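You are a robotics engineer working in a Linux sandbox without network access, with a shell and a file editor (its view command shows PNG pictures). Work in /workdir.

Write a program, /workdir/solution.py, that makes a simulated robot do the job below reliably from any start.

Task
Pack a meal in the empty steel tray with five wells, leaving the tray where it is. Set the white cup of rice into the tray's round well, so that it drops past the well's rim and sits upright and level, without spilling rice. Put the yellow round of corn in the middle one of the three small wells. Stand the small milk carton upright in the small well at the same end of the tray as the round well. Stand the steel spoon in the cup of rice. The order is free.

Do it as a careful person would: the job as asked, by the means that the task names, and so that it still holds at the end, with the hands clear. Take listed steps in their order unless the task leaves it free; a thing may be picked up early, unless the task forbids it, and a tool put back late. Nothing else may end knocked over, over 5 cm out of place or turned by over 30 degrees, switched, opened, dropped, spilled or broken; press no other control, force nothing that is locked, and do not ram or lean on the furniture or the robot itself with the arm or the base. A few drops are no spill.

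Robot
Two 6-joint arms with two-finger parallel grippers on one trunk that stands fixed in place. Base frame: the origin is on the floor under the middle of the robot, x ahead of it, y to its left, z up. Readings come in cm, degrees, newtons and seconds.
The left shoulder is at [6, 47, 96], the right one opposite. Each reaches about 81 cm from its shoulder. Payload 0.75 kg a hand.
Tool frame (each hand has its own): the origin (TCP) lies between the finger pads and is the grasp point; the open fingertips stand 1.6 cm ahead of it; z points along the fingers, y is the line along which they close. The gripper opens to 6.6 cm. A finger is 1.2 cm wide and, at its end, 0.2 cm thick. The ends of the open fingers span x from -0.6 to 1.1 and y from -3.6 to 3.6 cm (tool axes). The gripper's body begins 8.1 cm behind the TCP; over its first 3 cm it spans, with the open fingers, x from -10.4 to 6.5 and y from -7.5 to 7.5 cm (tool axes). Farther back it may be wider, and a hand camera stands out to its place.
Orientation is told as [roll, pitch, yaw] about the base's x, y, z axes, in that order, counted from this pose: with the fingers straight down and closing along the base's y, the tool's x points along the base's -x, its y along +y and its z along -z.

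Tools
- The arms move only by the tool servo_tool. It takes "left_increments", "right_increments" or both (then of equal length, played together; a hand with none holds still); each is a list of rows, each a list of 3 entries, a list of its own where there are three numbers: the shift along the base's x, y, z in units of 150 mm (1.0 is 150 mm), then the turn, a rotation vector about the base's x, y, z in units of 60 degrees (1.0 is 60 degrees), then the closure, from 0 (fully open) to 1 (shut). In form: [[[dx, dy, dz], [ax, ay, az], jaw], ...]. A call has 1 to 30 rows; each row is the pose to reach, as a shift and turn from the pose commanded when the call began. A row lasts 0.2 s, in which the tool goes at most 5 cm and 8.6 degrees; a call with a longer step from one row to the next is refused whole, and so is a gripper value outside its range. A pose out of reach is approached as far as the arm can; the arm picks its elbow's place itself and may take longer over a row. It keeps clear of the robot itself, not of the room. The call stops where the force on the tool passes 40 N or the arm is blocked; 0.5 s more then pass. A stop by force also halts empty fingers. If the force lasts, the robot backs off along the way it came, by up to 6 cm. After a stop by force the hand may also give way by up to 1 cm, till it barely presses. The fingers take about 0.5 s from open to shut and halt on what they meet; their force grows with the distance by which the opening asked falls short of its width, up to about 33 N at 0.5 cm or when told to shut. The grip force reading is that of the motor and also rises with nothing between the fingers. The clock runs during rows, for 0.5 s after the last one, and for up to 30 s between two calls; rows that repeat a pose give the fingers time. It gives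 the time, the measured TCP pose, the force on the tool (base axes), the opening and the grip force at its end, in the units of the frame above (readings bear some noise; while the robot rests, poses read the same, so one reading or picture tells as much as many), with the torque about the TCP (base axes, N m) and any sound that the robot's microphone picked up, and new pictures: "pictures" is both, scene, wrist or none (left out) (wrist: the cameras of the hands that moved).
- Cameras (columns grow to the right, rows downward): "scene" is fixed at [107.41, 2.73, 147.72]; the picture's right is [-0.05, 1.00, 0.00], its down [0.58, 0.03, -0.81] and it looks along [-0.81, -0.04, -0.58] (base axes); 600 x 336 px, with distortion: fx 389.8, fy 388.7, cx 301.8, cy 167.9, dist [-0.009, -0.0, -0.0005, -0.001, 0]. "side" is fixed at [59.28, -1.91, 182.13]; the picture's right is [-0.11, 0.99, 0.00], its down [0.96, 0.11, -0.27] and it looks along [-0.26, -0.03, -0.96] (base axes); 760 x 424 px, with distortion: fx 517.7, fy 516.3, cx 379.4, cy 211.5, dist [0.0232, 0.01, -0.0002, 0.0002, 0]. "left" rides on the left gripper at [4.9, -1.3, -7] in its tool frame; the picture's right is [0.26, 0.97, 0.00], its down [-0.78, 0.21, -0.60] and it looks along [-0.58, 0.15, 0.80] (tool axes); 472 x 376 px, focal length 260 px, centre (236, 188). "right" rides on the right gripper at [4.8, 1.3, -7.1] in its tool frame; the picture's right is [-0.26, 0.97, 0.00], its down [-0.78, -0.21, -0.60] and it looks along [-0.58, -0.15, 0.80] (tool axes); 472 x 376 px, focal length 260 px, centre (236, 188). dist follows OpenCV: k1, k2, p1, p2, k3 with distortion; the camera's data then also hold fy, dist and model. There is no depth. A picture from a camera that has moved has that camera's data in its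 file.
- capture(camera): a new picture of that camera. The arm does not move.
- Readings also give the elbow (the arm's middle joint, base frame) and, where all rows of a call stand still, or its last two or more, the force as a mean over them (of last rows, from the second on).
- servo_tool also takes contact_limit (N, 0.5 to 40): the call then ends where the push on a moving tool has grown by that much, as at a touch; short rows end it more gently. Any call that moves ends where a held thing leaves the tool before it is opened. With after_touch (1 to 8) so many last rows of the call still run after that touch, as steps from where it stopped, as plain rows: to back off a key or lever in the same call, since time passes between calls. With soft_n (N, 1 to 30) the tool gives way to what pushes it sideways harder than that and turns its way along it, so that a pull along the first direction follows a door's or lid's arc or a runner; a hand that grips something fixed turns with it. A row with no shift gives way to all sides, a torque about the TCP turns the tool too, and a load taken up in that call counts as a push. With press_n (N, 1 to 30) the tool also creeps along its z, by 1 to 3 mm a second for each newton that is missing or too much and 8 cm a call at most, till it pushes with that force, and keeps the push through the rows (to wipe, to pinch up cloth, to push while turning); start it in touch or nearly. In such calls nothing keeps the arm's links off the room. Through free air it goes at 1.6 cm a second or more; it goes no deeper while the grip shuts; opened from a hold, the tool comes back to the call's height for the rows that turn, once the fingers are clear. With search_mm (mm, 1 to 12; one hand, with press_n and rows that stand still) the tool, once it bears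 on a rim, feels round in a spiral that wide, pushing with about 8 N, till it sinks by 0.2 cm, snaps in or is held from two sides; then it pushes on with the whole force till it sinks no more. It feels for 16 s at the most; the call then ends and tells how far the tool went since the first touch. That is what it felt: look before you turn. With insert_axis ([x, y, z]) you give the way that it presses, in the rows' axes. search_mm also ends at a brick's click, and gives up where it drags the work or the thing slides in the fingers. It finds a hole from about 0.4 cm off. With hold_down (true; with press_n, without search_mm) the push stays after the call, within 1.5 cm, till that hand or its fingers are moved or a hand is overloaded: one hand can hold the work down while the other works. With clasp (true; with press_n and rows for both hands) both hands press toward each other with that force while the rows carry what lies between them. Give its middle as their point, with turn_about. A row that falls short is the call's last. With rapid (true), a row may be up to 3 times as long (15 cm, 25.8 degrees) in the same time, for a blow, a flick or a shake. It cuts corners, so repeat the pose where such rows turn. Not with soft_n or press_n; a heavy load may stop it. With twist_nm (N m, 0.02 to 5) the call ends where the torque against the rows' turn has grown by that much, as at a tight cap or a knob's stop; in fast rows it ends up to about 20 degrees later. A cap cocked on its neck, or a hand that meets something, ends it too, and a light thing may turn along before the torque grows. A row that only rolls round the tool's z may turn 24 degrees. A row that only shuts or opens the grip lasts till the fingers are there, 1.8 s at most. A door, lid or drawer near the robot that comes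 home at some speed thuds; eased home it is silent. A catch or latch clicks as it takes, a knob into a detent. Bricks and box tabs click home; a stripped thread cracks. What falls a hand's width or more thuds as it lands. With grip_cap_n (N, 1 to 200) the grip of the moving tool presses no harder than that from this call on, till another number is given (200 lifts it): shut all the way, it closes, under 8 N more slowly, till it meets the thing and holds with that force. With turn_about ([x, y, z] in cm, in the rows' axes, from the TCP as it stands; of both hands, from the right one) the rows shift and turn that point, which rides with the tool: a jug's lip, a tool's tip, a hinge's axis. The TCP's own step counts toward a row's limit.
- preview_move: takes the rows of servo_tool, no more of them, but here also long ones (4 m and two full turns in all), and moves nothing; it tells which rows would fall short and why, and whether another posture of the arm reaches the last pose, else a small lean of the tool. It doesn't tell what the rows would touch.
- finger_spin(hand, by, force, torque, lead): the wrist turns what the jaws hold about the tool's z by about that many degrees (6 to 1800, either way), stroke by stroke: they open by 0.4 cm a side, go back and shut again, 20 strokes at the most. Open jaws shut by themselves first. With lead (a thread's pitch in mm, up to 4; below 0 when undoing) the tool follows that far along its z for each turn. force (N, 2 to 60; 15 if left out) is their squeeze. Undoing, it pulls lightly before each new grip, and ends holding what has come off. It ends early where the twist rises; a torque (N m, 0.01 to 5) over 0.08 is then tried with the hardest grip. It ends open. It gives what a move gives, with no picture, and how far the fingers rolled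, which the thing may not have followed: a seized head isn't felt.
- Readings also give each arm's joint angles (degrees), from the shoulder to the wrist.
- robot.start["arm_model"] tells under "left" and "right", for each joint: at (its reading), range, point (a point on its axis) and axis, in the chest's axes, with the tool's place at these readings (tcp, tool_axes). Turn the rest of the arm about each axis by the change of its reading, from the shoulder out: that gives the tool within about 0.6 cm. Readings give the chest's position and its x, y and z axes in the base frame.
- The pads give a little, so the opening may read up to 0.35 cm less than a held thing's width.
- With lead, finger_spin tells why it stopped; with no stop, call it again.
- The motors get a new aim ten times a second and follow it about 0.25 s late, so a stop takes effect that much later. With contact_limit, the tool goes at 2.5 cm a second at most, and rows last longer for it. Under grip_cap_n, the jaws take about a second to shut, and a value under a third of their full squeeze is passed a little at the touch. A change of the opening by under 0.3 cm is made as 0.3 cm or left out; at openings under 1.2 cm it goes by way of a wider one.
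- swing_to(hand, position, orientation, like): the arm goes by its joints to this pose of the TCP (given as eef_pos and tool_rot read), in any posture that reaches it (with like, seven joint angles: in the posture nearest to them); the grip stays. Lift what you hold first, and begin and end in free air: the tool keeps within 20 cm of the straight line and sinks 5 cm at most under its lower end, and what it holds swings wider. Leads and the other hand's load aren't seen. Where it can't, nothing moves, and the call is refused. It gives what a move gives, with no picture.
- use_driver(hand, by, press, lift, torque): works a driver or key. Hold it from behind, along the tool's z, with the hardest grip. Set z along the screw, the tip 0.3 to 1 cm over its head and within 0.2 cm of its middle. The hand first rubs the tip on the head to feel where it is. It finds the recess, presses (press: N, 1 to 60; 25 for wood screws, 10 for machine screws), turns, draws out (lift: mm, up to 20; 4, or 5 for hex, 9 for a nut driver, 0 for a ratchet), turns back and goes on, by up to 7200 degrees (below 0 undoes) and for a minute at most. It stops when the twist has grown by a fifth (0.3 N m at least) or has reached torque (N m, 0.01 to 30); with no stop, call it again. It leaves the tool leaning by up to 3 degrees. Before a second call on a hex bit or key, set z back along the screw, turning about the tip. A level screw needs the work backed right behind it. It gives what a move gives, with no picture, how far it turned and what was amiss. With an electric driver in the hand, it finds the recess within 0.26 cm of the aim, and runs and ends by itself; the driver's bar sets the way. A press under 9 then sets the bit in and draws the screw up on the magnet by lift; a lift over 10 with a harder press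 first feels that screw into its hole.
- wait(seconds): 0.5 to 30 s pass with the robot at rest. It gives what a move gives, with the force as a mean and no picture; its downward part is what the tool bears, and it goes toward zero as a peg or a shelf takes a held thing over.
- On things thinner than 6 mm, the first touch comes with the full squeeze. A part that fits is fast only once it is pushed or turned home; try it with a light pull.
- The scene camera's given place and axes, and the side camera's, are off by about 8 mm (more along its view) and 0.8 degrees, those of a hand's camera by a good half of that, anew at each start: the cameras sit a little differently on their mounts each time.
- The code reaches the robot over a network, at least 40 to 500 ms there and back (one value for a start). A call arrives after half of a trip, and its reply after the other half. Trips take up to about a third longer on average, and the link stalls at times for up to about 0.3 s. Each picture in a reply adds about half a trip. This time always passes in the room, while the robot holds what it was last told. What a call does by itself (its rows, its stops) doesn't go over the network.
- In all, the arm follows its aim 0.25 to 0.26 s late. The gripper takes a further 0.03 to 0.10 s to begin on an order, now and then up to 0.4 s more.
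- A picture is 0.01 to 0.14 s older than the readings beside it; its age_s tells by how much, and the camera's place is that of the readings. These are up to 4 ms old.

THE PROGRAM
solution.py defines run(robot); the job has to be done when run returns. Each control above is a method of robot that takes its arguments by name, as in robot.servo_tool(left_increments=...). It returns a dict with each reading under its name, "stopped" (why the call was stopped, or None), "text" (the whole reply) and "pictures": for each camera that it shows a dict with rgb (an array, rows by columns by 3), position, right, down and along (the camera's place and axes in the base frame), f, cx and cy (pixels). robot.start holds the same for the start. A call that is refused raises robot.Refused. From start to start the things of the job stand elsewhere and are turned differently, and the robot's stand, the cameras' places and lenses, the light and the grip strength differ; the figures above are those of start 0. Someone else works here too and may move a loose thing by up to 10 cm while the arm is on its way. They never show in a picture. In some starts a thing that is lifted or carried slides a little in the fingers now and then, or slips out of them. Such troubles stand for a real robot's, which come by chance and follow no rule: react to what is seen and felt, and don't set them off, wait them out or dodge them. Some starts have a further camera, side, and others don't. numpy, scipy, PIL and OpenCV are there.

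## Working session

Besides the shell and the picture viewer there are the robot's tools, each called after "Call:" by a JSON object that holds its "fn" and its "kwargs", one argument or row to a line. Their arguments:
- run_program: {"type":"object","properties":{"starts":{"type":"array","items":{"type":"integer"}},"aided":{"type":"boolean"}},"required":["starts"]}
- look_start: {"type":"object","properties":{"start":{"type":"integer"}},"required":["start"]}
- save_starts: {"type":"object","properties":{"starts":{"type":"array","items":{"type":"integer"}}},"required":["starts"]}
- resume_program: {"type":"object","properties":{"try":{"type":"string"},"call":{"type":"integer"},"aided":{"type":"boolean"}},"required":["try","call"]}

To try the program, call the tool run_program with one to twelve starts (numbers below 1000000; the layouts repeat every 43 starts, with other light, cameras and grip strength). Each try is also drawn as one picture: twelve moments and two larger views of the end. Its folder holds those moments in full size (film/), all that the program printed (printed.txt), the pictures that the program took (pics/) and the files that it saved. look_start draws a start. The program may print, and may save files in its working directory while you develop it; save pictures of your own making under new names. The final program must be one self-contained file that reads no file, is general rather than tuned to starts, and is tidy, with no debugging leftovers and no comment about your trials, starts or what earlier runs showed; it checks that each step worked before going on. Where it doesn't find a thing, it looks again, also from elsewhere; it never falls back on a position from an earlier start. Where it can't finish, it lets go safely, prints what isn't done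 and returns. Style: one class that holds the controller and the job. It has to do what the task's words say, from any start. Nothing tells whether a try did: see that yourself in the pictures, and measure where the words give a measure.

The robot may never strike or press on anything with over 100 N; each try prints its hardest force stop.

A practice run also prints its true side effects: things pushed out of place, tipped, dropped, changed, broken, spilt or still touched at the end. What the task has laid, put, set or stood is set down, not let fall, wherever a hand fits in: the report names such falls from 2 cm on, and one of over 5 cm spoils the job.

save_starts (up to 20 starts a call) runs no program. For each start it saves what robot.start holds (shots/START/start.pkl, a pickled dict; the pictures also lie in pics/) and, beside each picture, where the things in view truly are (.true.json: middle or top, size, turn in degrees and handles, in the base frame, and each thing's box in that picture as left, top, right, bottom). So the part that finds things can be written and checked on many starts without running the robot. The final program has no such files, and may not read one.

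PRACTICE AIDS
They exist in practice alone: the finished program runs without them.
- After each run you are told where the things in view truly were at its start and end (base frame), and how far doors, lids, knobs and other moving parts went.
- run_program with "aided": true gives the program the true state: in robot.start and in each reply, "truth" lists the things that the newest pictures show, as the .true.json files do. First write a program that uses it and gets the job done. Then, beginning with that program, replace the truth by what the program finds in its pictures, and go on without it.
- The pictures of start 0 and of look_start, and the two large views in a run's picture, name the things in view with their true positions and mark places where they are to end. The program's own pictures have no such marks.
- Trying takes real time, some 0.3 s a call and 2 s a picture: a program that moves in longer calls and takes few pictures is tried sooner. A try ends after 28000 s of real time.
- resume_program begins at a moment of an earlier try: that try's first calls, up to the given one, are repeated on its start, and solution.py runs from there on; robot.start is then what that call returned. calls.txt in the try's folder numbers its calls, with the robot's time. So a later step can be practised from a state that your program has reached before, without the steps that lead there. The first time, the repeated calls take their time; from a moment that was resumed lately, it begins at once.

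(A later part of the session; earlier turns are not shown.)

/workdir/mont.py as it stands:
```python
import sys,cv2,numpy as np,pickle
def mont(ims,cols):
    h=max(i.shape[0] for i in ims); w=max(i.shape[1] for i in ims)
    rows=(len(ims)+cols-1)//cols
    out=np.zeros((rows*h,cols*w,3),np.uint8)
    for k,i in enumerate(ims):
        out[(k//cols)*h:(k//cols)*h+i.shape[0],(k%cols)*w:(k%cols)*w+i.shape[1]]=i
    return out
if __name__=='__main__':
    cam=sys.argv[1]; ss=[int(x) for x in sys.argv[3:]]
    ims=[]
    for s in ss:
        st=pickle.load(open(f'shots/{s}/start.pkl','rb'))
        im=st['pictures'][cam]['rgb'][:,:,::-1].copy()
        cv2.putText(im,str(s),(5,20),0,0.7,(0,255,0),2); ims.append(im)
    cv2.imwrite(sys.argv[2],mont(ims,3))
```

```bash
cd /workdir && cat src/5_job.py src/6_plan.py
```

```text
    # ------------------------------------------------------------ finding the tray and the fixtures

    def find_tray(self, views):
        """Takes the place on which the views agree most."""
        yaws = np.arange(0, 360, 5)
        found = np.array([peak for view in views for peak in peaks(
            match_map(edge_map(view, COUNTER + TRAY_DECK)[0], TRAY_EDGES, yaws, 0.3), yaws, 1, 3)])
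        alike = (norm(found[:, None, :2] - found[:, :2]) < 6) & (abs(wrap(found[:, None, 2] - found[:, 2])) < 15)
        x, y, yaw, _ = found[(alike @ found[:, 3] ** 2 + found[:, 3] ** 2).argmax()]
        self.tray_found_at = standing(x, y, yaw)
        self.forget("tray")
        for view in views:
            self.place_view(view)

    def find_station(self, views):
        """Slides the orange sealer's shape over the counter till it fills the orange in the views."""
        shape = np.vstack([block(*(np.linspace(a + 0.5, b - 0.5, n) for a, b, n in zip(low, high, (6, 6, 2))))
                           for low, high in SEALER])
        corners = block(np.arange(35, 70), np.arange(-55, -12), [COUNTER])
        score = sum(sample((2 * colour_mask(view, "orange") - 1) * view.free,
                           project(view, corners[:, None] + shape)[0]).mean(1) for view in views)
        self.station = corners[score.argmax()]

    # ------------------------------------------------------------ finding the things

    def unhidden(self, view, points, name):
        """Which points the view sees past the tray, the fixtures and the other things."""
        toward = view.pose[:3, 3] - points
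        reach = np.minimum(np.geomspace(0.5, 45, 26)[:, None], norm(toward))
        rays = points + reach[..., None] * toward / norm(toward)[:, None]
        return self.distance(rays, (name, "spoon")).min(0) > -0.15

    def sights(self, name, pose, views):
        """(view, the thing's edges that can show in it) for the views that see it at this pose."""
        pairs = []
        for view in views:
            edge = own_edges(name, carry(inverse(pose), view.pose[None, :3, 3])[0])
            points = carry(pose, edge[:, :3])
            if sample(view.free, project(view, points)[0]).sum() > 8:
                edge = edge[self.unhidden(view, points, name)]
                if len(edge) > 8:
                    pairs.append((view, edge))
        return pairs

    def likeness(self, name, pose, views):
        """How well the views bear out the thing at this pose: near 1 if they all show it, 0 if none."""
        agreeing, seen, coloured, shown = np.zeros(2), np.zeros(2), 1.0, 2.0
        for view, edge in self.sights(name, pose, views):
            support, in_sight = edge_support(view, pose, edge, 0.07)
            parts = np.array([first_part(name, edge), ~first_part(name, edge)])
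            agreeing += parts @ support
            seen += parts @ in_sight
            if name in COLOURS:
                points = carry(pose, coloured_points(name, carry(inverse(pose), view.pose[None, :3, 3])[0]))
                if len(points):
                    pixels = project(view, points)[0]
                    weight = sample(view.free, pixels) * self.unhidden(view, points, name)
                    coloured += sample(colour_mask(view, COLOURS[name]), pixels) @ weight
                    shown += weight.sum()
        weight = seen / (seen + 20) + 1e-6
        share = np.maximum(agreeing / (seen + 10), 0.01)
        return (share ** (weight / weight.sum())).prod() * min(1.0, 0.75 + weight.min()) * min(1.0, 2 * coloured / shown)

    def fit_thing(self, name, guess, views, spread):
        """The thing's pose near a guess, and its likeness there.

        spread: six spreads of a step as for stepped, or rows of such steps that it may have made.
        """
        spread = np.diag(spread) if np.ndim(spread) == 1 else spread
        covariance = spread.T @ spread
        sights = self.sights(name, guess, views)
        if not sights:
            return guess, 0.0
        steps = scatter(covariance, 600)
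        slack = np.clip(np.sqrt(covariance.diagonal()[:3].max()) / 4, 0.1, 0.3)
        support = sum(edge_support(view, stepped(guess, steps), edge, slack)[0].sum(1) for view, edge in sights)
        step = steps[support.argmax()]
        for slacks in ((slack, 0.1), (0.06, 0.04)):
            step = fit_edges(self.sights(name, stepped(guess, step), views), guess, covariance, slacks, step)[0]
        pose = stepped(guess, step)
        return pose, self.likeness(name, pose, views)

    def colour_map(self, name, views, z):
        """For each cell of the counter, how much the views agree on the thing's colour at height z."""
        votes, seen = 0.0, 0.5
        for view in views:
            pixels = project(view, map_points(COUNTER + z))[0]
            votes = votes + sample(colour_mask(view, COLOURS[name]) * view.free, pixels)
            seen = seen + sample(view.free, pixels)
        return cv2.GaussianBlur(votes / seen, (0, 0), 1.2 / CELL)

    def guesses(self, name, views):
        """Likely poses of a thing that stands as it should, anywhere on the counter."""
        height, edge, yaws = {"cup": (CUP_HEIGHT, CUP_EDGES, [0]),
                              "corn": (CORN_HEIGHT, CORN_EDGES, [0]),
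                              "carton": (CARTON[2], CARTON_EDGES[CARTON_EDGES[:, 2] == CARTON[2]], range(0, 180, 10)),
                              "spoon": (0.55, SPOON_EDGES, range(0, 360, 4))}[name]
        maps = [edge_map(view, COUNTER + height) for view in views]
        field = sum(edges for edges, _ in maps) / (sum(free for _, free in maps) + 1)[..., None]
        part = first_part(name, edge)
        first, second = (match_map(field, edges, yaws, 0.2) for edges in (edge[part], edge[~part]))
        scores = (first + second + 2 * np.minimum(first, second)) / 4
        if name in COLOURS:
            scores += self.colour_map(name, views, 2.0)
        cells = map_points(COUNTER + 1)
        skip = THINGS if name == "spoon" else (*THINGS, "tray")
        scores[:, (self.distance(cells, skip) < 0.5) | (MAP_X < self.station[0] + COUNTER_FRONT - 1)] = -1
        return [standing(x, y, yaw) for x, y, yaw, _ in peaks(scores, yaws, 5, 2.5)]

    def search(self, name, views):
        """The likeliest pose of a thing in the views, and its likeness."""
        fits = [self.fit_thing(name, guess, views, ON_COUNTER) for guess in self.guesses(name, views)]
        if name in self.last_seen:
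            fits.append(self.fit_thing(name, self.last_seen[name], views, LOOSE))
        return max(fits, key=lambda fit: fit[1])

    def believe(self, name, fit, least):
        """Puts a thing on the map if its likeness is good enough, and else takes it off."""
        pose, likeness = fit
        self.log("believe" if likeness > least else "doubt", name, pose, likeness)
        if likeness > least:
            self.poses[name] = pose
        elif name in self.poses:
            self.last_seen[name] = self.poses.pop(name)
        return likeness > least

    def locate(self, name):
        """Looks for a thing around where it was last seen, then all over the counter."""
        if name in self.last_seen:
            x, y = self.last_seen[name][:2, 3]
            around = block(x + np.linspace(-10, 10, 5), y + np.linspace(-10, 10, 5), [COUNTER + 2])
            hand = min(HANDS, key=lambda hand: abs(SHOULDER[hand][1] - y))
            for each in HANDS:
                self.park(each)
            views = self.fixed_views()
            for direction in (DOWN, (0.6, 0, -1), (0, 0.7 * MIRROR[hand], -1), (0, -0.5 * MIRROR[hand], -1)):
                views += self.look_from(hand, around, 30, direction)
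                if len(views) > len(self.fixed_cameras) + 1 and self.believe(name, self.search(name, views), FOUND):
                    return
        if not self.believe(name, self.search(name, self.survey()), CONFIRMED):
            raise Setback(f"the {name} is nowhere to be seen")

    def look_from(self, hand, points, distance, direction, fingers=False):
        tool = self.vantage(hand, points, distance, np.asarray(direction, float))
        if tool is None:
            return []
        self.travel(hand, tool)
        return [self.take_view(hand, fingers)]

    def survey(self):
        for hand in HANDS:
            self.grip(hand, OPENING)
            self.park(hand)
        views = [self.take_view(name, True) for name in (*self.fixed_cameras, *HANDS)]
        self.find_tray(views)
        self.find_station(views)
        for hand in HANDS:
            m = MIRROR[hand]
            tray = carry(self.poses["tray"], TRAY_EDGES[::10, :3])
            front = self.station[0] + COUNTER_FRONT
            strip = block(front + np.array([2, 8, 14]), -m * np.arange(-12, 25, 4), [COUNTER])
            side = block(front + np.arange(2, 31, 7), -m * np.arange(10, 41, 6), [COUNTER + 3])
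            for points, distance, direction in ((tray, 32, (0, 0, -1)), (tray, 32, (0.2, m, -1)),
                                                (strip, 32, (0.3, 0, -1)), (side, 34, (0, 0, -1))):
                views += self.look_from(hand, points, distance, direction, True)
            self.park(hand)
        self.recalibrate(views)
        return views


    # ------------------------------------------------------------ planning

    def well(self, name):
        """The pose of a thing that stands in the middle of its well."""
        return self.poses["tray"] @ shift(*WELLS[WELL_OF[name]][:2], TRAY_FLOOR)

    def margin(self, hand, ways, width, slack=0.0):
        """How safe the ways (arrays of tool poses) are: 1 with ample room and reach, 0 or less with none."""
        shape = ways[0].shape[:-2]
        ways = [tools.reshape(-1, 4, 4) for tools in ways]
        margin = np.minimum(np.min([joints_for(hand, tools)[1] for tools in ways], 0) / 1.5, 1)
        for tools in ways:
            ok = margin > 0
            if ok.any():
                fingers = self.finger_room(lifted(tools[ok], slack), width)
                room = np.minimum((fingers + 0.1) / 0.7, self.body_room(hand, tools[ok]) / 1.6)
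                margin[ok] = np.minimum(margin[ok], room)
        return np.where(margin > 0, margin, -1).reshape(shape)

    def pick_margin(self, hand, name, tools):
        """The margin for coming down the fingers' line to a grip, and for lifting from it."""
        ways = [backed(tools, d) for d in (0, 2, 5, LOOK_DISTANCE)] + [lifted(tools, 3), self.above(hand, tools)]
        return self.margin(hand, ways, GRIP[name].approach, 0.8 * (name == "spoon"))

    def put_margin(self, hand, name, tools):
        ways = [lifted(tools, h) for h in (0, 2, 4)] + [self.above(hand, tools)]
        with self.supposing(name, None):
            return self.margin(hand, ways, GRIP[name].width + GRIP[name].release)

    def grips(self, name):
        """Tool poses in the thing's frame by (azimuth about its axis, kind of grip), and each kind's cost."""
        if name == "spoon":
            along, tilt, roll = grid((-3.0, -4.5, -6.0), (-15, 0, 15, 30, 45), (0, 180))
            grips = shift(along, 0, 0.3 * abs(np.sin(np.radians(tilt)))) @ pointing(0, tilt, roll) @ shift(*-FINGERTIP)
            return grips[None], 0.002 * abs(tilt - 20) - 0.03 * along
        height, tilt, roll, side = grid({"corn": (2.7, 3.1), "cup": (6.1,), "carton": (8.0,)}[name],
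                                        (0, 15, 25, 35, 40, 45, 50, 55), (0, 180),
                                        (-1, 1) if name == "cup" else (0,))
        azimuths = np.arange(0, 360, 90 if name == "carton" else 15)
        grips = (spin("z", azimuths)[:, None] @ shift(0, side * CUP_PINCH, height)
                 @ pointing(0, tilt, roll) @ shift(*-PINCH))
        return grips, 0.003 * tilt + 0.25 * (height - height.min())

    def goals(self, hand, name, spot):
        """Poses in which a thing may be let go, how far above its rest each is, and each one's cost.

        spot is a place on the counter, or None for the place that the job gives it.
        """
        if name == "spoon" and spot is None:
            azimuth, face = grid(np.arange(0, 360, 10), (0, 180))
            foot = CUP_INSIDE - 0.35 - (CUP_HEIGHT - SPOON_FOOT) * np.tan(np.radians(SPOON_LEAN))
            goals = (shift(*self.poses["cup"][:2, 3], COUNTER + TRAY_FLOOR) @ spin("z", azimuth)
                     @ shift(foot, 0, SPOON_FOOT) @ spin("y", 90 + SPOON_LEAN) @ spin("x", face)
                     @ shift(-SPOON_END, 0, -0.6))
            return goals, 0.0 * azimuth, 0.0 * azimuth
        # The corn lies deep in its well: where the hand doesn't fit, it is let go a little early.
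        early = (0.8,) if name == "spoon" else (0, 0.6, 1.2) if name == "corn" and spot is None else (0,)
        azimuth, early, nearer = grid(np.arange(0, 360, 15), early, (0, 0.8) if name != "cup" and spot is None else (0,))
        rest = self.well(name) if spot is None else spot
        toward = (SHOULDER[hand] - rest[:3, 3])[:2]
        goals = shift(*(nearer * toward[:, None] / norm(toward)), early) @ rest @ spin("z", azimuth)
        return goals, early, 0.3 * early + 0.4 * nearer + 0.08 * (azimuth % 90 > 0)

    def best_move(self, hand, name, picks, taking, grips, cost, spot):
        """Pairs the picks, by (azimuth, kind of grip), with the goals that the same kind of grip reaches."""
        goals, early, goal_cost = self.goals(hand, name, spot)
        puts = goals[:, None] @ grips
        putting = self.put_margin(hand, name, puts)
        taking, joints = taking[:, None], joints_for(hand, puts)[0]
        margin = np.minimum(taking, putting)
        turn = turn_between(picks[:, None], puts)
        if name != "spoon":
            twist = joints_for(hand, picks)[0][:, None, :, 5] - joints[..., 5]
            margin = np.where((turn < 140) & (abs(twist) < 170), margin, -1)
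        score = (margin + 0.1 * (taking + putting) - cost - goal_cost[:, None] - 0.0005 * turn
                 - 0.002 * np.maximum(45 - joints[..., 4], 0))
        i, j, k = np.unravel_index(score.argmax(), score.shape)
        return Record(hand=hand, name=name, spot=spot, pick=picks[i, k], put=puts[j, k], early=early[j],
                      margin=margin[i, j, k], score=score[i, j, k])

    def plan_move(self, name, spot=None):
        """The best way for either hand to take a thing to its place, or to a spot on the counter."""
        grips, cost = self.grips(name)
        picks = self.poses[name] @ grips
        plans = []
        for hand in HANDS:
            taking = self.pick_margin(hand, name, picks)
            kinds = taking.max(0) >= min(taking.max(), 0)
            plans.append(self.best_move(hand, name, picks[:, kinds], taking[:, kinds], grips[0, kinds], cost[kinds], spot))
        return max(plans, key=lambda plan: plan.score)

    def plan_put(self, hand, spot):
        """The best way to set down what the hand holds, as it lies in the fingers now."""
        name, in_hand = self.held[hand]
        return self.best_move(hand, name, self.tool(hand)[None, None], np.ones((1, 1)), inverse(in_hand)[None], 0, spot)

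    def free_spots(self, name, count):
        """Places on the counter with room for a thing, the best for both arms first."""
        spots = self.station + block(COUNTER_FRONT + np.arange(7, 34, 2), np.arange(6, 53, 2), [0])
        free = self.distance(spots + (0, 0, 1), ("counter", name)) - norm(hull_points(name)[:, :2]).max()
        far = np.max([norm(spots - SHOULDER[hand]) for hand in HANDS], 0)
        merit = np.where(free > 1.5, np.minimum(free, 7) - 0.4 * np.maximum(far - 64, 0), -np.inf)
        for _ in range(count):
            k = merit.argmax()
            if np.isfinite(merit[k]):
                merit[norm(spots - spots[k]) < 5] = -np.inf
                yield standing(*spots[k, :2])

    def plan_relay(self, name):
        """Plans to a free spot of the counter, from which the thing goes to its place more safely."""
        plans = []
        for spot in self.free_spots(name, 6):
            first = self.plan_move(name, spot)
            with self.supposing(name, lifted(first.put @ inverse(first.pick) @ self.poses[name], -first.early)):
                second = self.plan_move(name)
            first.margin, first.score = min(first.margin, second.margin), min(first.score, second.score) - 0.3
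            plans.append(first)
            if first.margin > 0.9:
                break
        return plans

    def choose_plan(self, names):
        """The plan for the first of these things that can be moved safely."""
        for name in names:
            plans = [self.plan_move(name)]
            if plans[0].score < 0.45:
                plans += self.plan_relay(name)
            plan = max(plans, key=lambda plan: plan.score)
            if plan.margin > 0:
                return plan
        raise Setback(f"there is no safe way to move the {' or the '.join(names)}")
```

```bash
cd /workdir && cat src/7_act.py; cat devrun.py; cat harness.py; cat solution.py
```

```text
    # ------------------------------------------------------------ picking

    def adjust(self, plan):
        """Looks at the thing that is to be picked, and moves the planned grip along with it."""
        name, before = plan.name, self.poses[plan.name]
        views = [self.take_view(plan.hand)]
        if not self.believe(name, self.fit_thing(name, before, views, CLOSE_UP), CONFIRMED):
            raise Setback(f"the {name} is no longer where it was")
        plan.pick = self.poses[name] @ inverse(before) @ plan.pick

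    def sink(self, hand, goal, tries, within):
        if not self.creep(hand, goal, tries, within):
            raise Setback(f"the {hand} hand came down on something")

    def pick(self, plan):
        hand, name, grip = plan.hand, plan.name, GRIP[plan.name]
        self.park(other_hand(hand))
        self.travel(hand, backed(plan.pick, LOOK_DISTANCE))
        self.adjust(plan)
        self.sink(hand, backed(plan.pick, 4), 2, 0.4)
        self.adjust(plan)
        self.grip(hand, grip.approach)
        self.sink(hand, backed(plan.pick, 2), 2, 0.25)
        if name == "spoon":
            self.creep(hand, lifted(plan.pick, 0.7), 3, 0.2)
            self.touch_down(hand, DOWN, 4.5)
        else:
            self.sink(hand, plan.pick, 3, 0.15)
        self.log("at grip", name, step_between(plan.pick, self.tool(hand)))
        self.grip(hand, 0, grip.force)
        self.log("shut", name, self.width(hand), self.readings[f"{hand}_grasp_force"])
        self.held[hand] = name, inverse(self.tool(hand)) @ self.poses.pop(name)
        self.check_grip(hand)
        self.rise(hand)
        self.look_at_load(hand, [self.take_view(hand)])

    def holds(self, hand):
        return hand in self.held and GRIP[self.held[hand][0]].least < self.width(hand) < GRIP[self.held[hand][0]].most

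    def check_grip(self, hand):
        if not self.holds(hand):
            raise Setback(f"the {self.held[hand][0]} is not in the {hand} hand")

    def look_at_load(self, hand, views):
        """Sees how the held thing has slid or pivoted in the fingers."""
        self.check_grip(hand)
        name, in_hand = self.held[hand]
        pinch = self.tool(hand) @ shift(*PINCH)
        best = CONFIRMED
        for pivot in GRIP[name].pivots:
            rest = spin("y", pivot) @ shift(*-PINCH) @ in_hand
            spread = 100 * step_between(pinch @ rest, pinch @ pose_of(np.diag(GRIP[name].slide) / 100) @ rest)
            pose, likeness = self.fit_thing(name, pinch @ rest, views, spread)
            if likeness - 0.08 * (pivot != 0) > best:
                best, self.held[hand] = likeness - 0.08 * (pivot != 0), (name, inverse(self.tool(hand)) @ pose)
            if best > 0.5:
                break
        self.log("load", name, self.tool(hand) @ self.held[hand][1], best, step_between(in_hand, self.held[hand][1]), self.width(hand))

    # ------------------------------------------------------------ putting

    def hover(self, hand, spot):
        """Brings the load over its goal, and returns the plan that fits what is seen from there."""
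        plan = self.plan_put(hand, spot)
        for _ in range(3):
            if plan.margin <= 0:
                break
            over = self.above(hand, plan.put, LIFT + 2 * (plan.name == "spoon"))
            self.travel(hand, over, 2.0)
            self.look_at_load(hand, [self.take_view(hand), *self.fixed_views()])
            earlier, plan = plan, self.plan_put(hand, spot)
            self.log("put plan", plan.name, plan)
            if plan.margin > 0 and norm(plan.put[:3, 3] - earlier.put[:3, 3]) < 2.5 and turn_between(plan.put, earlier.put) < 20:
                return plan
        raise Setback(f"the {plan.name} can't be set down as it is held")

    def put(self, hand, spot):
        plan = self.hover(hand, spot)
        name, in_hand = self.held[hand]
        lowest = 0.5 * (plan.early == 0)
        for height, tries in ((5, 3), (2.5, 2), (lowest, 3)):
            if not self.creep(hand, lifted(plan.put, height), tries, 0.25):
                break
        self.check_grip(hand)
        if plan.early == 0:
            self.touch_down(hand, (plan.put @ in_hand)[:3, 0] if name == "spoon" else DOWN, 3)
        self.log("at put", name, step_between(plan.put, self.tool(hand)), self.readings[f"{hand}_force"][2])
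        if self.tool(hand)[2, 3] - plan.put[2, 3] + plan.early > 2.2:
            raise Setback(f"the {name} doesn't go down into its place")
        self.let_go(hand, plan.early)
        return name

    def let_go(self, hand, early=0.0):
        """Opens the fingers, no wider than need be till they are clear, and takes the hand away."""
        name, in_hand = self.held.pop(hand)
        self.poses[name] = lifted(self.tool(hand) @ in_hand, -early)
        self.grip(hand, self.width(hand) + GRIP[name].release)
        self.loosen_tray()
        if name == "spoon":
            self.creep(hand, backed(self.tool(hand), 8))
        else:
            self.rise(hand)
        self.grip(hand, OPENING)

    # ------------------------------------------------------------ checking

    def in_place(self, name):
        """Whether the thing was last seen as the job wants it."""
        if name not in self.poses:
            return False
        pose = self.poses[name]
        if name == "spoon":
            if not self.in_place("cup"):
                return False
            tip = carry(pose, np.array([(SPOON_END, 0, 0.6)]))[0] - self.poses["cup"][:3, 3]
            return norm(tip[:2]) < CUP_INSIDE and tip[2] < 3.5 and angle_from_up(-pose[:3, 0]) < 55
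        if name == "corn":
            middle = carry(inverse(self.well(name)) @ pose, np.array([(0, 0, CORN_HEIGHT / 2)]))[0]
            return abs(middle[:2]).max() < 2.5 and middle[2] < 3.6
        foot = (inverse(self.well(name)) @ pose)[:3, 3]
        return abs(foot[:2]).max() < 2.8 and foot[2] < 1.2 and angle_from_up(pose[:3, 2]) < 9

    def fit_standing_spoon(self, views):
        """Tries the poses of a spoon that leans on the cup's rim, and fits the likeliest."""
        azimuth, lean, roll, depth = grid(np.arange(0, 360, 5), np.arange(12, 52, 4), (0, 60, 120), (0.8, 1.6))
        foot = CUP_INSIDE - (CUP_HEIGHT - depth) * np.tan(np.radians(lean))
        poses = (shift(*self.poses["cup"][:3, 3]) @ spin("z", azimuth) @ shift(foot, 0, depth)
                 @ spin("y", 90 + lean) @ spin("x", roll) @ shift(-SPOON_END, 0, -0.5))
        handle = SPOON_EDGES[~first_part("spoon", SPOON_EDGES)]
        support = sum(edge_support(view, poses, handle, 0.2)[0].sum(1) for view in views)
        fits = [self.fit_thing("spoon", poses[k], views, (0.3, 0.3, 0.4, 3, 3, 5)) for k in np.argsort(-support)[:5]]
        return max(fits, key=lambda fit: fit[1])

    def inspect(self, hand, name):
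        """Looks at what was just set down, and at whatever else should be in its place by now."""
        names = [each for each in THINGS if each == name or self.in_place(each)]
        points = np.vstack([carry(self.poses[each], hull_points(each)) for each in names])
        views = self.look_from(hand, points, 26, DOWN) + self.fixed_views()
        for each in names:
            if each == "spoon" and self.in_place(each):
                self.believe(each, self.fit_standing_spoon(views), CONFIRMED)
            else:
                self.believe(each, self.fit_thing(each, self.poses[each], views, (0.6, 0.6, 0.3, 2, 2, 5)), CONFIRMED)

    # ------------------------------------------------------------ the job

    def log(self, *what):
        pass

    def recover(self):
        """After a setback: clears the hands of what is around them, and notes what may have moved."""
        for hand in HANDS:
            if hand in self.held and not self.holds(hand):
                name, in_hand = self.held.pop(hand)
                self.last_seen[name] = self.tool(hand) @ in_hand
                self.grip(hand, min(self.width(hand) + 1.6, GRIP[name].approach))
            if hand not in self.parked:
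                self.rise(hand, float(np.clip(COUNTER + 18 - self.tool(hand)[2, 3], 1, LIFT + 2)))
                if hand not in self.held:
                    self.grip(hand, OPENING)
        self.loosen_tray()

    def step(self):
        """Takes the job one move further."""
        if self.held:
            hand, (name, _) = next(iter(self.held.items()))
            self.setbacks[name] += 1
            spots = [None] if self.setbacks[name] % 2 else []
            spot = next((spot for spot in [*spots, *self.free_spots(name, 8)] if self.plan_put(hand, spot).margin > 0), None)
        else:
            for name in THINGS:
                if name not in self.poses:
                    self.locate(name)
            todo = [name for name in THINGS if not self.in_place(name)]
            if not todo:
                return
            plan = self.choose_plan([name for name in todo if name != "spoon"] or todo)
            self.log("plan", plan.name, plan)
            hand, spot = plan.hand, plan.spot
            self.pick(plan)
        self.inspect(hand, self.put(hand, spot))

    def pack(self):
        self.setbacks = dict.fromkeys(THINGS, 0)
        views = self.survey()
        for name in THINGS:
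            self.believe(name, self.search(name, views), FOUND)
        for _ in range(14):
            if all(self.in_place(name) for name in THINGS):
                break
            try:
                self.step()
            except Setback as setback:
                print(f"Setback: {setback}.")
                self.recover()
        for hand in HANDS:
            self.park(hand)
        missing = [name for name in THINGS if not self.in_place(name)]
        print(f"Not done: the {', the '.join(missing)}." if missing else "The meal is packed.")


def run(robot):
    MealPacker(robot).pack()
"""development: the program with a log"""
import meal, harness, time, numpy as np
from meal import *
np.set_printoptions(precision=2,suppress=True,linewidth=170)
KEY={'cup':'rice measuring cup','corn':'corn round','carton':'small plain milk carton','spoon':'tasting spoon','tray':'steel meal tray'}
def fmt(m,name,x):
    if isinstance(x,Record):
        return f"{x.hand} m{x.margin:.2f} pick{x.pick[:3,3]} t{angle_from_up(-x.pick[:3,2]):.0f} put{x.put[:3,3]} t{angle_from_up(-x.put[:3,2]):.0f} e{x.early} {'RELAY' if x.spot is not None else ''}"
    if isinstance(x,np.ndarray) and x.shape==(4,4):
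        c=carry(x,np.array([[0,0,{'cup':3.5,'corn':1.8,'carton':4.75,'spoon':0.3,'tray':2.3}[name]]]))[0]
        s=f"{c} y{yaw_of(x):.0f} t{angle_from_up(x[:3,2]):.0f}"
        t=m.robot.truth.get(KEY[name])
        if t: s+=f" TRUE d{c-t['centre']} y{t['yaw']:.0f} t{t.get('tilt')}"
        return s
    if isinstance(x,(float,np.floating)): return f'{x:.2f}'
    return str(x)
class Logged(MealPacker):
    def log(s,tag,name,*what):
        print(f"[{getattr(s.robot,'k',None) if isinstance(s.robot,harness.Replay) else len(s.robot.log)-1} t{s.readings['t']:.0f}]",tag,name,*[fmt(s,name,x) for x in what],flush=True)
def job(r):
    t=time.process_time(); m=Logged(r); m.pack(); print('cpu',round(time.process_time()-t),'t',m.readings['t'])
"""development: records a run, and replays it"""
import pickle, sys, cv2, numpy as np, traceback, time
def pack(rep):
    d=dict(rep); d['pictures']={n:{**p,'rgb':cv2.imencode('.png',np.asarray(p['rgb']))[1]} for n,p in (rep.get('pictures') or {}).items()}; return d
def unpack(rep):
    d=dict(rep); d['pictures']={n:{**p,'rgb':cv2.imdecode(p['rgb'],1)} for n,p in rep['pictures'].items()}; return d
class Recorder:
    def __init__(s,robot,drop=()):
        s.r=robot; s.start=dict(robot.start); s.Refused=robot.Refused
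        s.start['pictures']={n:p for n,p in s.start['pictures'].items() if n not in drop}
        s.log=[('start',{},pack(s.start))]; s.truth={}; s.note(s.start)
    def note(s,rep):
        for t in rep.get('truth') or []: s.truth[t['name']]=t
    def __getattr__(s,name):
        def call(**kw):
            rep=getattr(s.r,name)(**kw); s.log.append((name,kw,pack(rep))); s.note(rep); return rep
        return call
    def save(s): pickle.dump(s.log,open('log.pkl','wb'))
class End(BaseException): pass
class Replay:
    class Refused(Exception): pass
    def __init__(s,path,drop=()):
        s.log=pickle.load(open(path+'/log.pkl','rb')); s.start=unpack(s.log[0][2]); s.k=0; s.truth={}; s.note(s.start)
        s.start['pictures']={n:p for n,p in s.start['pictures'].items() if n not in drop}
    note=Recorder.note
    def next(s,name,**kw):
        s.k+=1
        if s.k>=len(s.log) or s.log[s.k][0]!=name or kw.get('camera')!=s.log[s.k][1].get('camera'): raise End(s.k)
        rep=unpack(s.log[s.k][2]); s.note(rep); return rep
    def __getattr__(s,name): return lambda **kw: s.next(name,**kw)
def record(robot,job,drop=()):
    r=Recorder(robot,drop); out=sys.stdout; sys.stdout=open('out.txt','w')
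    try: job(r)
    except Exception: traceback.print_exc(file=sys.stdout); print('CRASH',traceback.format_exc()[-300:],file=out)
    finally: r.save(); sys.stdout.close(); sys.stdout=out
import sys; sys.path.insert(0,'/workdir')
import harness, devrun
def run(robot): harness.record(robot,devrun.job)
```

```bash
cd /workdir && ls runs && cat rep.py && cat t18.py && cat cap.py && cat dv.py | head -60
```

```text
003_start0
004_start1
004_start11
004_start9
005_start11
006_start11
007_start9
008_start9
009_start0
009_start10
009_start11
009_start2
009_start3
009_start5
010_start0
010_start2
011_start1
011_start3
011_start4
011_start5
011_start6
011_start7
011_start8
011_start9
012_start8
013_start8
014_start1
014_start10
014_start3
014_start4
014_start6
014_start8
"""rep.py runs... : what was unusual in these runs, and the true end state"""
from dv import *
import sys,re
def endstate(log):
    T={}
    for n,kw,r in log:
        for t in r.get('truth') or []: T[t['name']]=t
    if not T: return ''
    s=''
    for n,w in (('corn','middle small well'),('cup','round well'),('carton','corner well')):
        t=T[KEY[n]]; w=T['left meal tray '+w]; s+=f"{n[:4]} {norm(np.subtract(t['centre'][:2],w['top'][:2])):.1f} z{t['centre'][2]} t{t['tilt']}|"
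    t=T[KEY['spoon']]; s+=f"spoon r{norm(np.subtract(t['centre'][:2],T[KEY['cup']]['centre'][:2])):.1f} z{t['centre'][2]} t{t['tilt']}"
    return s
for run in sorted(sys.argv[1:],key=srun):
    log=pickle.load(open(run+'/log.pkl','rb')); L=open(run+'/out.txt').read().split('\n')
    lik=[float(l.split()[-1]) for l in L if ' believe ' in l]
    print('==',run[5:],endstate(log),'minlik',min(lik or [0]),L[-3][:40] if len(L)>2 else '',L[-2])
    for l in L[:-3]:
        if re.search('Setback|doubt| stop |Trace|Error|  File',l): print('  ',l[:200])
        elif ' at put ' in l or ' at grip ' in l:
            v=np.array(re.search(r'\[([^\]]*)\]',l[l.index(']')+1:])[1].split(),float)
            if norm(v[:3])>0.9: print('  ',l[:120])
        elif ' load ' in l:
            v=np.array(re.findall(r'\[([^\]]*)\]',l)[-1].split(),float)
            if norm(v[:3])>1.3 or norm(v[3:])>10: print('  ',l[:170])
from dv import *
import sys
PARK=lambda h: shift(27,-MIRROR[h]*33,114)@pointing(MIRROR[h]*50,0)
def setup(s,dx=0):
    st,d=shot(s); m=MealPacker.__new__(MealPacker); m.poses={n:shift(dx)@true_pose(d,n) for n in KEY}; m.station=np.r_[offset(d)+(50.5+dx,-34),85]
    m.tool=PARK; m.held={}; m.width=lambda h:6.6; return m
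if __name__=='__main__':
  for s in map(int,sys.argv[2:]) if sys.argv[2:] else range(33):
    m=setup(s,float(sys.argv[1])); out=[]; t0=time.time(); todo=list(THINGS); low=1
    while todo and len(out)<8:
        try: p=m.choose_plan([n for n in todo if n!='spoon'] or todo)
        except Setback as e: out.append(str(e)); low=-1; break
        n=p.name; h=p.hand
        r1=m.route(h,PARK(h),backed(p.pick,LOOK_DISTANCE),False)[1]
        m.held={h:(n,inverse(p.pick)@m.poses.pop(n))}; m.width=lambda h:GRIP[n].width
        r2=m.route(h,m.above(h,p.pick),m.above(h,p.put),n!='spoon')[1]
        m.poses[n]=lifted(p.put@m.held.pop(h)[1],-p.early); m.width=lambda h:6.6
        low=min(low,p.margin,r1,r2,1-0.2*(p.spot is not None))
        out.append(f"{n[:4]}{'*' if p.spot is not None else ' '}{h[0]} m{p.margin:4.2f} t{angle_from_up(-p.put[:3,2]):2.0f} e{p.early:.1f} r{min(r1,r2):.1f}")
        if p.spot is None: todo.remove(n)
    if low<0.85: print(f'{s:2}','|'.join(out),round(time.time()-t0),flush=True)
"""cap.py run out cols scale calls... : montage of the pictures of these calls"""
import sys,pickle,cv2
from mont import mont
log=pickle.load(open(sys.argv[1]+'/log.pkl','rb')); out,cols,sc=sys.argv[2],int(sys.argv[3]),float(sys.argv[4]); ims=[]
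for a in sys.argv[5:]:
    ks=range(int(a.split('-')[0]),int(a.split('-')[-1])+1)
    for k in ks:
        for n,p in log[k][2]['pictures'].items():
            im=cv2.imdecode(p['rgb'],1)[:,:,::-1].copy()
            if sc!=1: im=cv2.resize(im,None,fx=sc,fy=sc,interpolation=cv2.INTER_CUBIC if sc>1 else cv2.INTER_AREA)
            cv2.putText(im,f'{k} {n}',(5,15),0,0.5,(0,255,0),1); ims.append(im)
cv2.imwrite(out,mont(ims,cols))
"""development helpers"""
from meal import *
import meal, pickle, glob, json, os, time
from mont import mont
np.set_printoptions(precision=2,suppress=True,linewidth=170)
KEY={'cup':'rice measuring cup','corn':'corn round','carton':'small plain milk carton','spoon':'tasting spoon','tray':'steel meal tray'}
def shot(s):
    st=pickle.load(open(f'/workdir/shots/{s}/start.pkl','rb')); d={}
    for f in glob.glob(f'/workdir/shots/{s}/pics/*.true.json'):
        for t in json.load(open(f))['things']: d[t['name']]=t
    return st,d
def true_pose(d,name):
    if name=='tray':
        if KEY['tray'] in d: t=d[KEY['tray']]; return standing(*t['centre'][:2],t['yaw'])
        t=d['left meal tray middle small well']; return standing(*t['top'][:2],t['yaw'])@shift(5.4)
    t=d[KEY[name]]; return standing(*t['centre'][:2],t['yaw'],COUNTER if name=='spoon' else t['foot_top_z'][0])
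def offset(d): return np.round((np.array(d['counter cloth']['centre'][:2])-(39.4,31.8))/5)*5
def canvas(v,sc=1): return cv2.resize((v.rgb[:,:,::-1]*255).astype(np.uint8),None,fx=sc,fy=sc,interpolation=cv2.INTER_CUBIC)
def dots(im,v,P,sc=1,col=(0,255,0),r=0):
    q,z=project(v,P)
    for u,w in ((q+0.5)*sc-0.5)[z>1]:
        if abs(u)<5000 and abs(w)<5000: cv2.circle(im,(int(round(u)),int(round(w))),r,col,-1)
    return im
def wire(lo,hi):
    c=block(*zip(lo,hi)); return np.vstack([line_edge(a,b,0.3)[:,:3] for i,a in enumerate(c) for b in c[:i] if (a!=b).sum()==1])
def fixed_view(st,d,n):
    v=make_view(n,st['pictures'][n]); T=true_pose(d,'tray'); C=np.diag([1.5,1.5,1,.5,.5,.8])**2
    S=scatter(C,1500); k=edge_support(v,stepped(T,S),TRAY_EDGES[::2],0.3)[0].sum(1).argmax()
    x,_=fit_edges([(v,TRAY_EDGES)],T,C,(.3,.2,.1),S[k]); v.pose=T@inverse(stepped(T,x))@v.pose; return v
import harness
def replay(run,drop=()):
    r=harness.Replay(run,drop); m=MealPacker(r); return r,m,m.survey()
def srun(run): return int(run.split('start')[1])
def err(name,T,m_tray,d):
    t=m_tray@inverse(true_pose(d,'tray'))@true_pose(d,name); e=step_between(t,T); a=wrap(yaw_of(T)-yaw_of(t))
    a={'carton':(a+90)%180-90,'spoon':a}.get(name,0); return norm(e[:2]),a
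```

View /workdir/start0/pics/000_side.png

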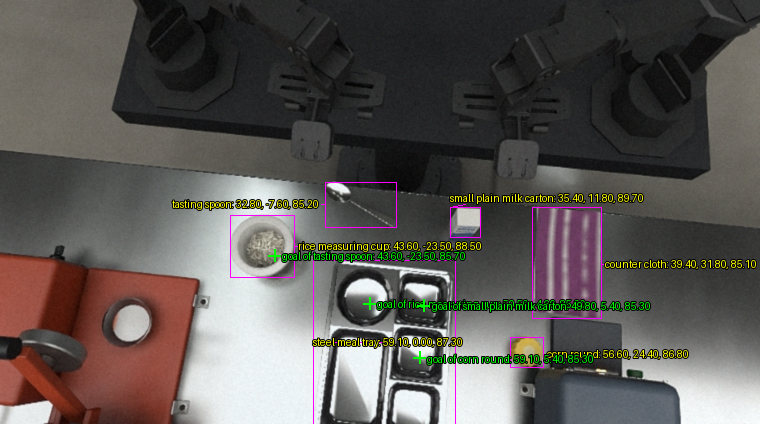

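```bash
cd /workdir && cut -c1-190 runs/014_start3/out.txt | head -90
```

```text
[27 t71] believe corn [40.72 18.62 86.74] y-4 t0 TRUE d[ 0.52 -0.08 -0.06] y89 t0 0.63
[27 t71] believe cup [ 43.91 -33.85  88.59] y-0 t0 TRUE d[ 0.51 -0.15  0.09] y-156 t0 0.53
[27 t71] believe carton [34.4  15.79 89.74] y17 t0 TRUE d[ 0.5  -0.11  0.04] y-164 t0 0.60
[27 t71] believe spoon [32.46  2.41 85.31] y80 t0 TRUE d[ 0.56 -0.29  0.11] y79 t3 0.49
[27 t71] plan corn left m0.25 pick[40.74 18.92 88.81] t45 put[63.86  2.9  89.76] t45 e0.6 
[29 t94] believe corn [40.74 18.52 86.54] y-4 t0 TRUE d[ 0.54 -0.18 -0.26] y89 t0 0.55
[31 t97] believe corn [40.73 18.51 86.58] y-4 t0 TRUE d[ 0.53 -0.19 -0.22] y89 t0 0.53
[36 t105] at grip corn [ 0.05 -0.06 -0.23  0.31  0.08  0.13]
[37 t108] shut corn 4.65 6.10
[39 t110] load corn [40.59 18.68 95.17] y-4 t9 TRUE d[0.39 0.18 0.27] y88 t1 0.59 [ 0.1   0.09 -0.84 -0.07  9.28  0.02] 4.65
Setback: the corn can't be set down as it is held.
[44 t118] load corn [39.28 -9.8  93.49] y-1 t2 TRUE d[ 0.48 -0.    0.39] y91 t8 0.50 [-0.1   0.01  0.16  0.02  0.11 -0.03] 4.65
[44 t118] put plan corn left m1.00 pick[39.4  -9.57 94.88] t53 put[39.57 -9.74 88.19] t54 e0 RELAY
[51 t132] at put corn [ 0.   -0.06  0.28 -0.44  0.21  0.32] 7.60
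[58 t143] believe corn [ 39.67 -10.07  86.84] y1 t0 TRUE d[ 0.67 -0.17  0.04] y90 t0 0.62
[58 t143] plan corn left m0.25 pick[39.46 -9.88 88.9 ] t45 put[63.86  2.89 89.76] t45 e0.6 
[61 t156] believe corn [ 39.61 -10.22  86.8 ] y1 t0 TRUE d[ 0.61 -0.32 -0.  ] y90 t0 0.57
[64 t160] believe corn [ 39.58 -10.17  86.89] y1 t0 TRUE d[ 0.58 -0.27  0.09] y90 t0 0.56
[67 t166] at grip corn [-0.01 -0.12  0.03 -0.07  0.16  0.01]
[68 t168] shut corn 4.77 5.00
[70 t171] load corn [ 39.52 -10.24  92.9 ] y1 t2 TRUE d[ 0.62 -0.14  0.1 ] y90 t2 0.56 [-0.02 -0.03 -0.01  0.04 -0.87 -0.05] 4.77
[74 t176] load corn [61.75  4.49 94.79] y5 t1 TRUE d[ 0.45 -0.01  0.09] y94 t2 0.50 [ 0.01  0.01  0.02  0.21 -0.03 -0.19] 4.77
[74 t176] put plan corn left m0.35 pick[61.69  4.51 96.92] t43 put[63.39  3.18 90.43] t44 e1.2 
[80 t186] at put corn [-0.07 -0.   -0.08 -0.07 -0.14 -0.1 ] 5.70
[87 t198] believe corn [63.32  3.31 87.38] y5 t2 TRUE d[0.52 0.01 0.28] y95 t0 0.58
[87 t198] plan cup right m1.00 pick[ 44.24 -38.35  91.94] t0 put[ 37.83 -18.5   91.85] t0 e0 RELAY
[91 t212] believe cup [ 43.78 -33.87  88.82] y-0 t0 TRUE d[ 0.38 -0.17  0.32] y-156 t0 0.58
[93 t215] believe cup [ 43.77 -33.82  88.8 ] y-0 t0 TRUE d[ 0.37 -0.12  0.3 ] y-156 t0 0.47
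[96 t220] at grip cup [ 0.01  0.03 -0.06 -0.16 -0.28  0.05]
[97 t222] shut cup 1.58 22.80
[99 t225] load cup [ 43.61 -33.67  95.77] y-0 t3 TRUE d[0.31 0.13 0.57] y-157 t6 0.44 [-0.02  0.22  0.11  0.06  0.84  0.49] 1.52
[103 t229] load cup [ 36.95 -14.51  95.35] y1 t6 TRUE d[ 0.05 -0.11 -0.15] y-156 t4 0.49 [ 0.49 -0.74  0.8   7.03  2.17 -1.42] 1.52
[103 t229] put plan cup right m1.00 pick[ 37.55 -18.95  99.41] t1 put[ 37.83 -18.86  92.07] t8 e0 RELAY
[110 t244] at put cup [ 0.09  0.08 -0.11  0.09 -0.04 -0.13] 8.40
[117 t254] believe corn [63.23  3.23 87.3 ] y5 t1 TRUE d[ 0.43 -0.07  0.2 ] y95 t0 0.57
[117 t254] believe cup [ 38.1  -13.79  88.65] y-0 t3 TRUE d[ 0.4  -0.09  0.15] y-159 t0 0.57
[117 t254] plan cup right m0.84 pick[ 38.58 -18.2   92.1 ] t3 put[ 39.83 -10.5   91.85] t0 e0 RELAY
[119 t267] believe cup [ 38.05 -13.98  88.94] y-0 t3 TRUE d[ 0.35 -0.28  0.44] y-159 t0 0.60
[121 t270] believe cup [ 38.06 -13.97  88.85] y0 t3 TRUE d[ 0.36 -0.27  0.35] y-159 t0 0.45
[124 t275] at grip cup [-0.09  0.02 -0.1   0.05  0.02 -0.11]
[125 t277] shut cup 1.58 22.90
[127 t280] load cup [ 37.93 -13.74  95.34] y0 t5 TRUE d[0.33 0.16 0.64] y-159 t7 0.44 [-0.07  0.3   0.14 -0.6  -0.02  0.31] 1.49
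[131 t283] load cup [39.06 -6.56 95.21] y1 t7 TRUE d[ 0.16 -0.16  0.01] y-159 t5 0.47 [ 0.21 -0.72  0.7   6.73  1.   -0.52] 1.49
[131 t283] put plan cup right m1.00 pick[ 39.46 -10.96  99.3 ] t0 put[ 39.76 -10.84  92.06] t6 e0 RELAY
[140 t300] at put cup [ 0.27  0.22  0.12  0.34 -0.75 -0.02] 8.00
[147 t311] believe corn [63.2   3.24 87.31] y5 t1 TRUE d[ 0.4  -0.06  0.21] y95 t0 0.58
[147 t311] believe cup [40.14 -5.59 88.68] y-0 t3 TRUE d[ 0.44 -0.09  0.18] y-160 t0 0.57
[147 t311] plan cup right m0.14 pick[42.21 -9.6  92.03] t47 put[55.43  6.48 92.13] t50 e0 
[149 t325] believe cup [39.78 -6.11 88.65] y3 t2 TRUE d[ 0.08 -0.61  0.15] y-160 t0 0.49
[152 t329] believe cup [39.66 -6.12 88.78] y4 t2 TRUE d[-0.04 -0.62  0.28] y-160 t0 0.51
[156 t335] at grip cup [ 0.04 -0.02 -0.02  0.03  0.09  0.13]
[157 t337] shut cup 1.58 23.50
[159 t340] load cup [39.92 -5.8  95.31] y4 t2 TRUE d[ 0.72 -0.3  -0.09] y-152 t2 0.42 [-0.47 -0.03  0.68  0.03 -5.98  0.7 ] 1.58
Setback: the cup can't be set down as it is held.
[165 t349] load cup [ 36.17 -14.76  94.83] y90 t6 TRUE d[-0.03 -0.06 -0.17] y-66 t3 0.50 [ 0.14  0.95  0.12 -3.12  2.45  3.48] 1.58
[165 t349] put plan cup right m1.00 pick[ 40.86 -12.45  98.5 ] t44 put[ 41.97 -12.06  92.62] t47 e0 RELAY
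[169 t360] at put cup [ 0.19 -0.01 -0.07  0.33  0.09 -0.79] 7.90
[177 t374] believe corn [63.19  3.18 87.25] y5 t1 TRUE d[ 0.39 -0.12  0.15] y95 t0 0.53
[177 t374] believe cup [ 38.05 -13.87  88.66] y89 t3 TRUE d[ 0.35 -0.17  0.16] y-67 t0 0.57
[177 t374] plan cup right m0.81 pick[ 33.71 -13.39  92.2 ] t3 put[35.   -5.67 91.85] t0 e0 RELAY
[180 t390] believe cup [ 38.   -14.    88.92] y89 t3 TRUE d[ 0.3  -0.3   0.42] y-67 t0 0.60
[182 t392] believe cup [ 38.08 -13.95  88.93] y90 t3 TRUE d[ 0.38 -0.25  0.43] y-67 t0 0.47
[185 t398] at grip cup [-0.04  0.01  0.04  0.14 -0.17 -0.34]
[186 t399] shut cup 1.55 23.10
[188 t402] load cup [ 38.   -14.22  95.04] y89 t6 TRUE d[ 0.5  -0.12  0.24] y-69 t6 0.54 [ 0.05 -0.05  0.47 -1.02 -1.3   0.89] 1.49
[192 t405] load cup [38.37 -6.77 93.9 ] y91 t6 TRUE d[ 0.27 -0.17 -0.1 ] y-69 t3 0.54 [ 0.1   0.54  0.42 -3.61  1.79 -0.61] 1.49
[192 t405] put plan cup right m1.00 pick[34.09 -6.18 98.18] t3 put[34.84 -5.6  92.39] t5 e0 RELAY
[201 t422] at put cup [ 0.15  0.3   0.05  0.28 -0.16 -0.06] 6.20
[208 t434] believe corn [63.28  3.22 87.27] y5 t2 TRUE d[ 0.48 -0.08  0.17] y95 t0 0.57
[208 t434] believe cup [40.06 -5.84 88.75] y90 t1 TRUE d[ 0.56 -0.14  0.25] y-69 t0 0.53
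[208 t434] plan cup right m0.14 pick[42.03 -9.93 92.06] t49 put[55.46  6.46 92.13] t50 e0 
[210 t446] believe cup [39.85 -6.36 88.72] y90 t0 TRUE d[ 0.35 -0.66  0.22] y-69 t0 0.62
[213 t450] believe cup [39.97 -6.27 88.67] y90 t0 TRUE d[ 0.47 -0.57  0.17] y-69 t0 0.61
[216 t455] at grip cup [ 0.04  0.03  0.04 -0.19  0.26 -0.02]
[217 t457] shut cup 1.61 22.70
[219 t460] load cup [39.97 -5.67 95.4 ] y90 t2 TRUE d[ 0.67 -0.17  0.  ] y-65 t1 0.44 [-0.38  0.12  0.23 -0.33 -3.63  0.81] 1.61
Setback: the cup can't be set down as it is held.
[225 t470] load cup [ 36.12 -15.23  94.02] y-179 t6 TRUE d[-0.08 -0.03 -0.18] y26 t4 0.56 [ 0.31  0.61  0.27 -0.71  3.21  1.81] 1.61
[225 t470] put plan cup right m1.00 pick[ 40.61 -12.78  97.73] t45 put[ 42.   -12.    92.45] t50 e0 RELAY
[231 t483] at put cup [-0.01  0.09 -0.19  0.23  0.52 -0.25] 7.00
[239 t497] believe corn [63.21  3.22 87.25] y5 t2 TRUE d[ 0.41 -0.08  0.15] y95 t0 0.51
[239 t497] believe cup [ 37.72 -13.98  88.66] y180 t3 TRUE d[ 0.32 -0.18  0.16] y25 t0 0.57
[239 t497] plan cup right m1.00 pick[ 37.54 -18.41  92.11] t3 put[ 39.17 -10.5   91.85] t0 e0 RELAY
[242 t513] believe cup [ 37.77 -13.98  88.93] y179 t3 TRUE d[ 0.37 -0.18  0.43] y25 t0 0.52
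[245 t516] believe cup [ 37.81 -13.96  88.83] y179 t3 TRUE d[ 0.41 -0.16  0.33] y25 t0 0.46
[248 t522] at grip cup [ 0.05 -0.08  0.1   0.08  0.04 -0.33]
[249 t523] shut cup 1.55 22.70
[251 t526] load cup [ 37.83 -13.96  95.08] y178 t6 TRUE d[ 0.53 -0.06  0.28] y23 t7 0.52 [ 0.29  0.04  0.26 -2.48  1.24  0.86] 1.49
[255 t529] load cup [38.48 -7.58 93.47] y-179 t7 TRUE d[ 0.38 -0.28 -0.03] y25 t4 0.53 [-0.23  0.5   0.44 -4.33 -1.27 -0.39] 1.49
[255 t529] put plan cup right m1.00 pick[ 38.22 -11.98  97.65] t0 put[ 39.16 -10.87  92.12] t7 e0 RELAY
```

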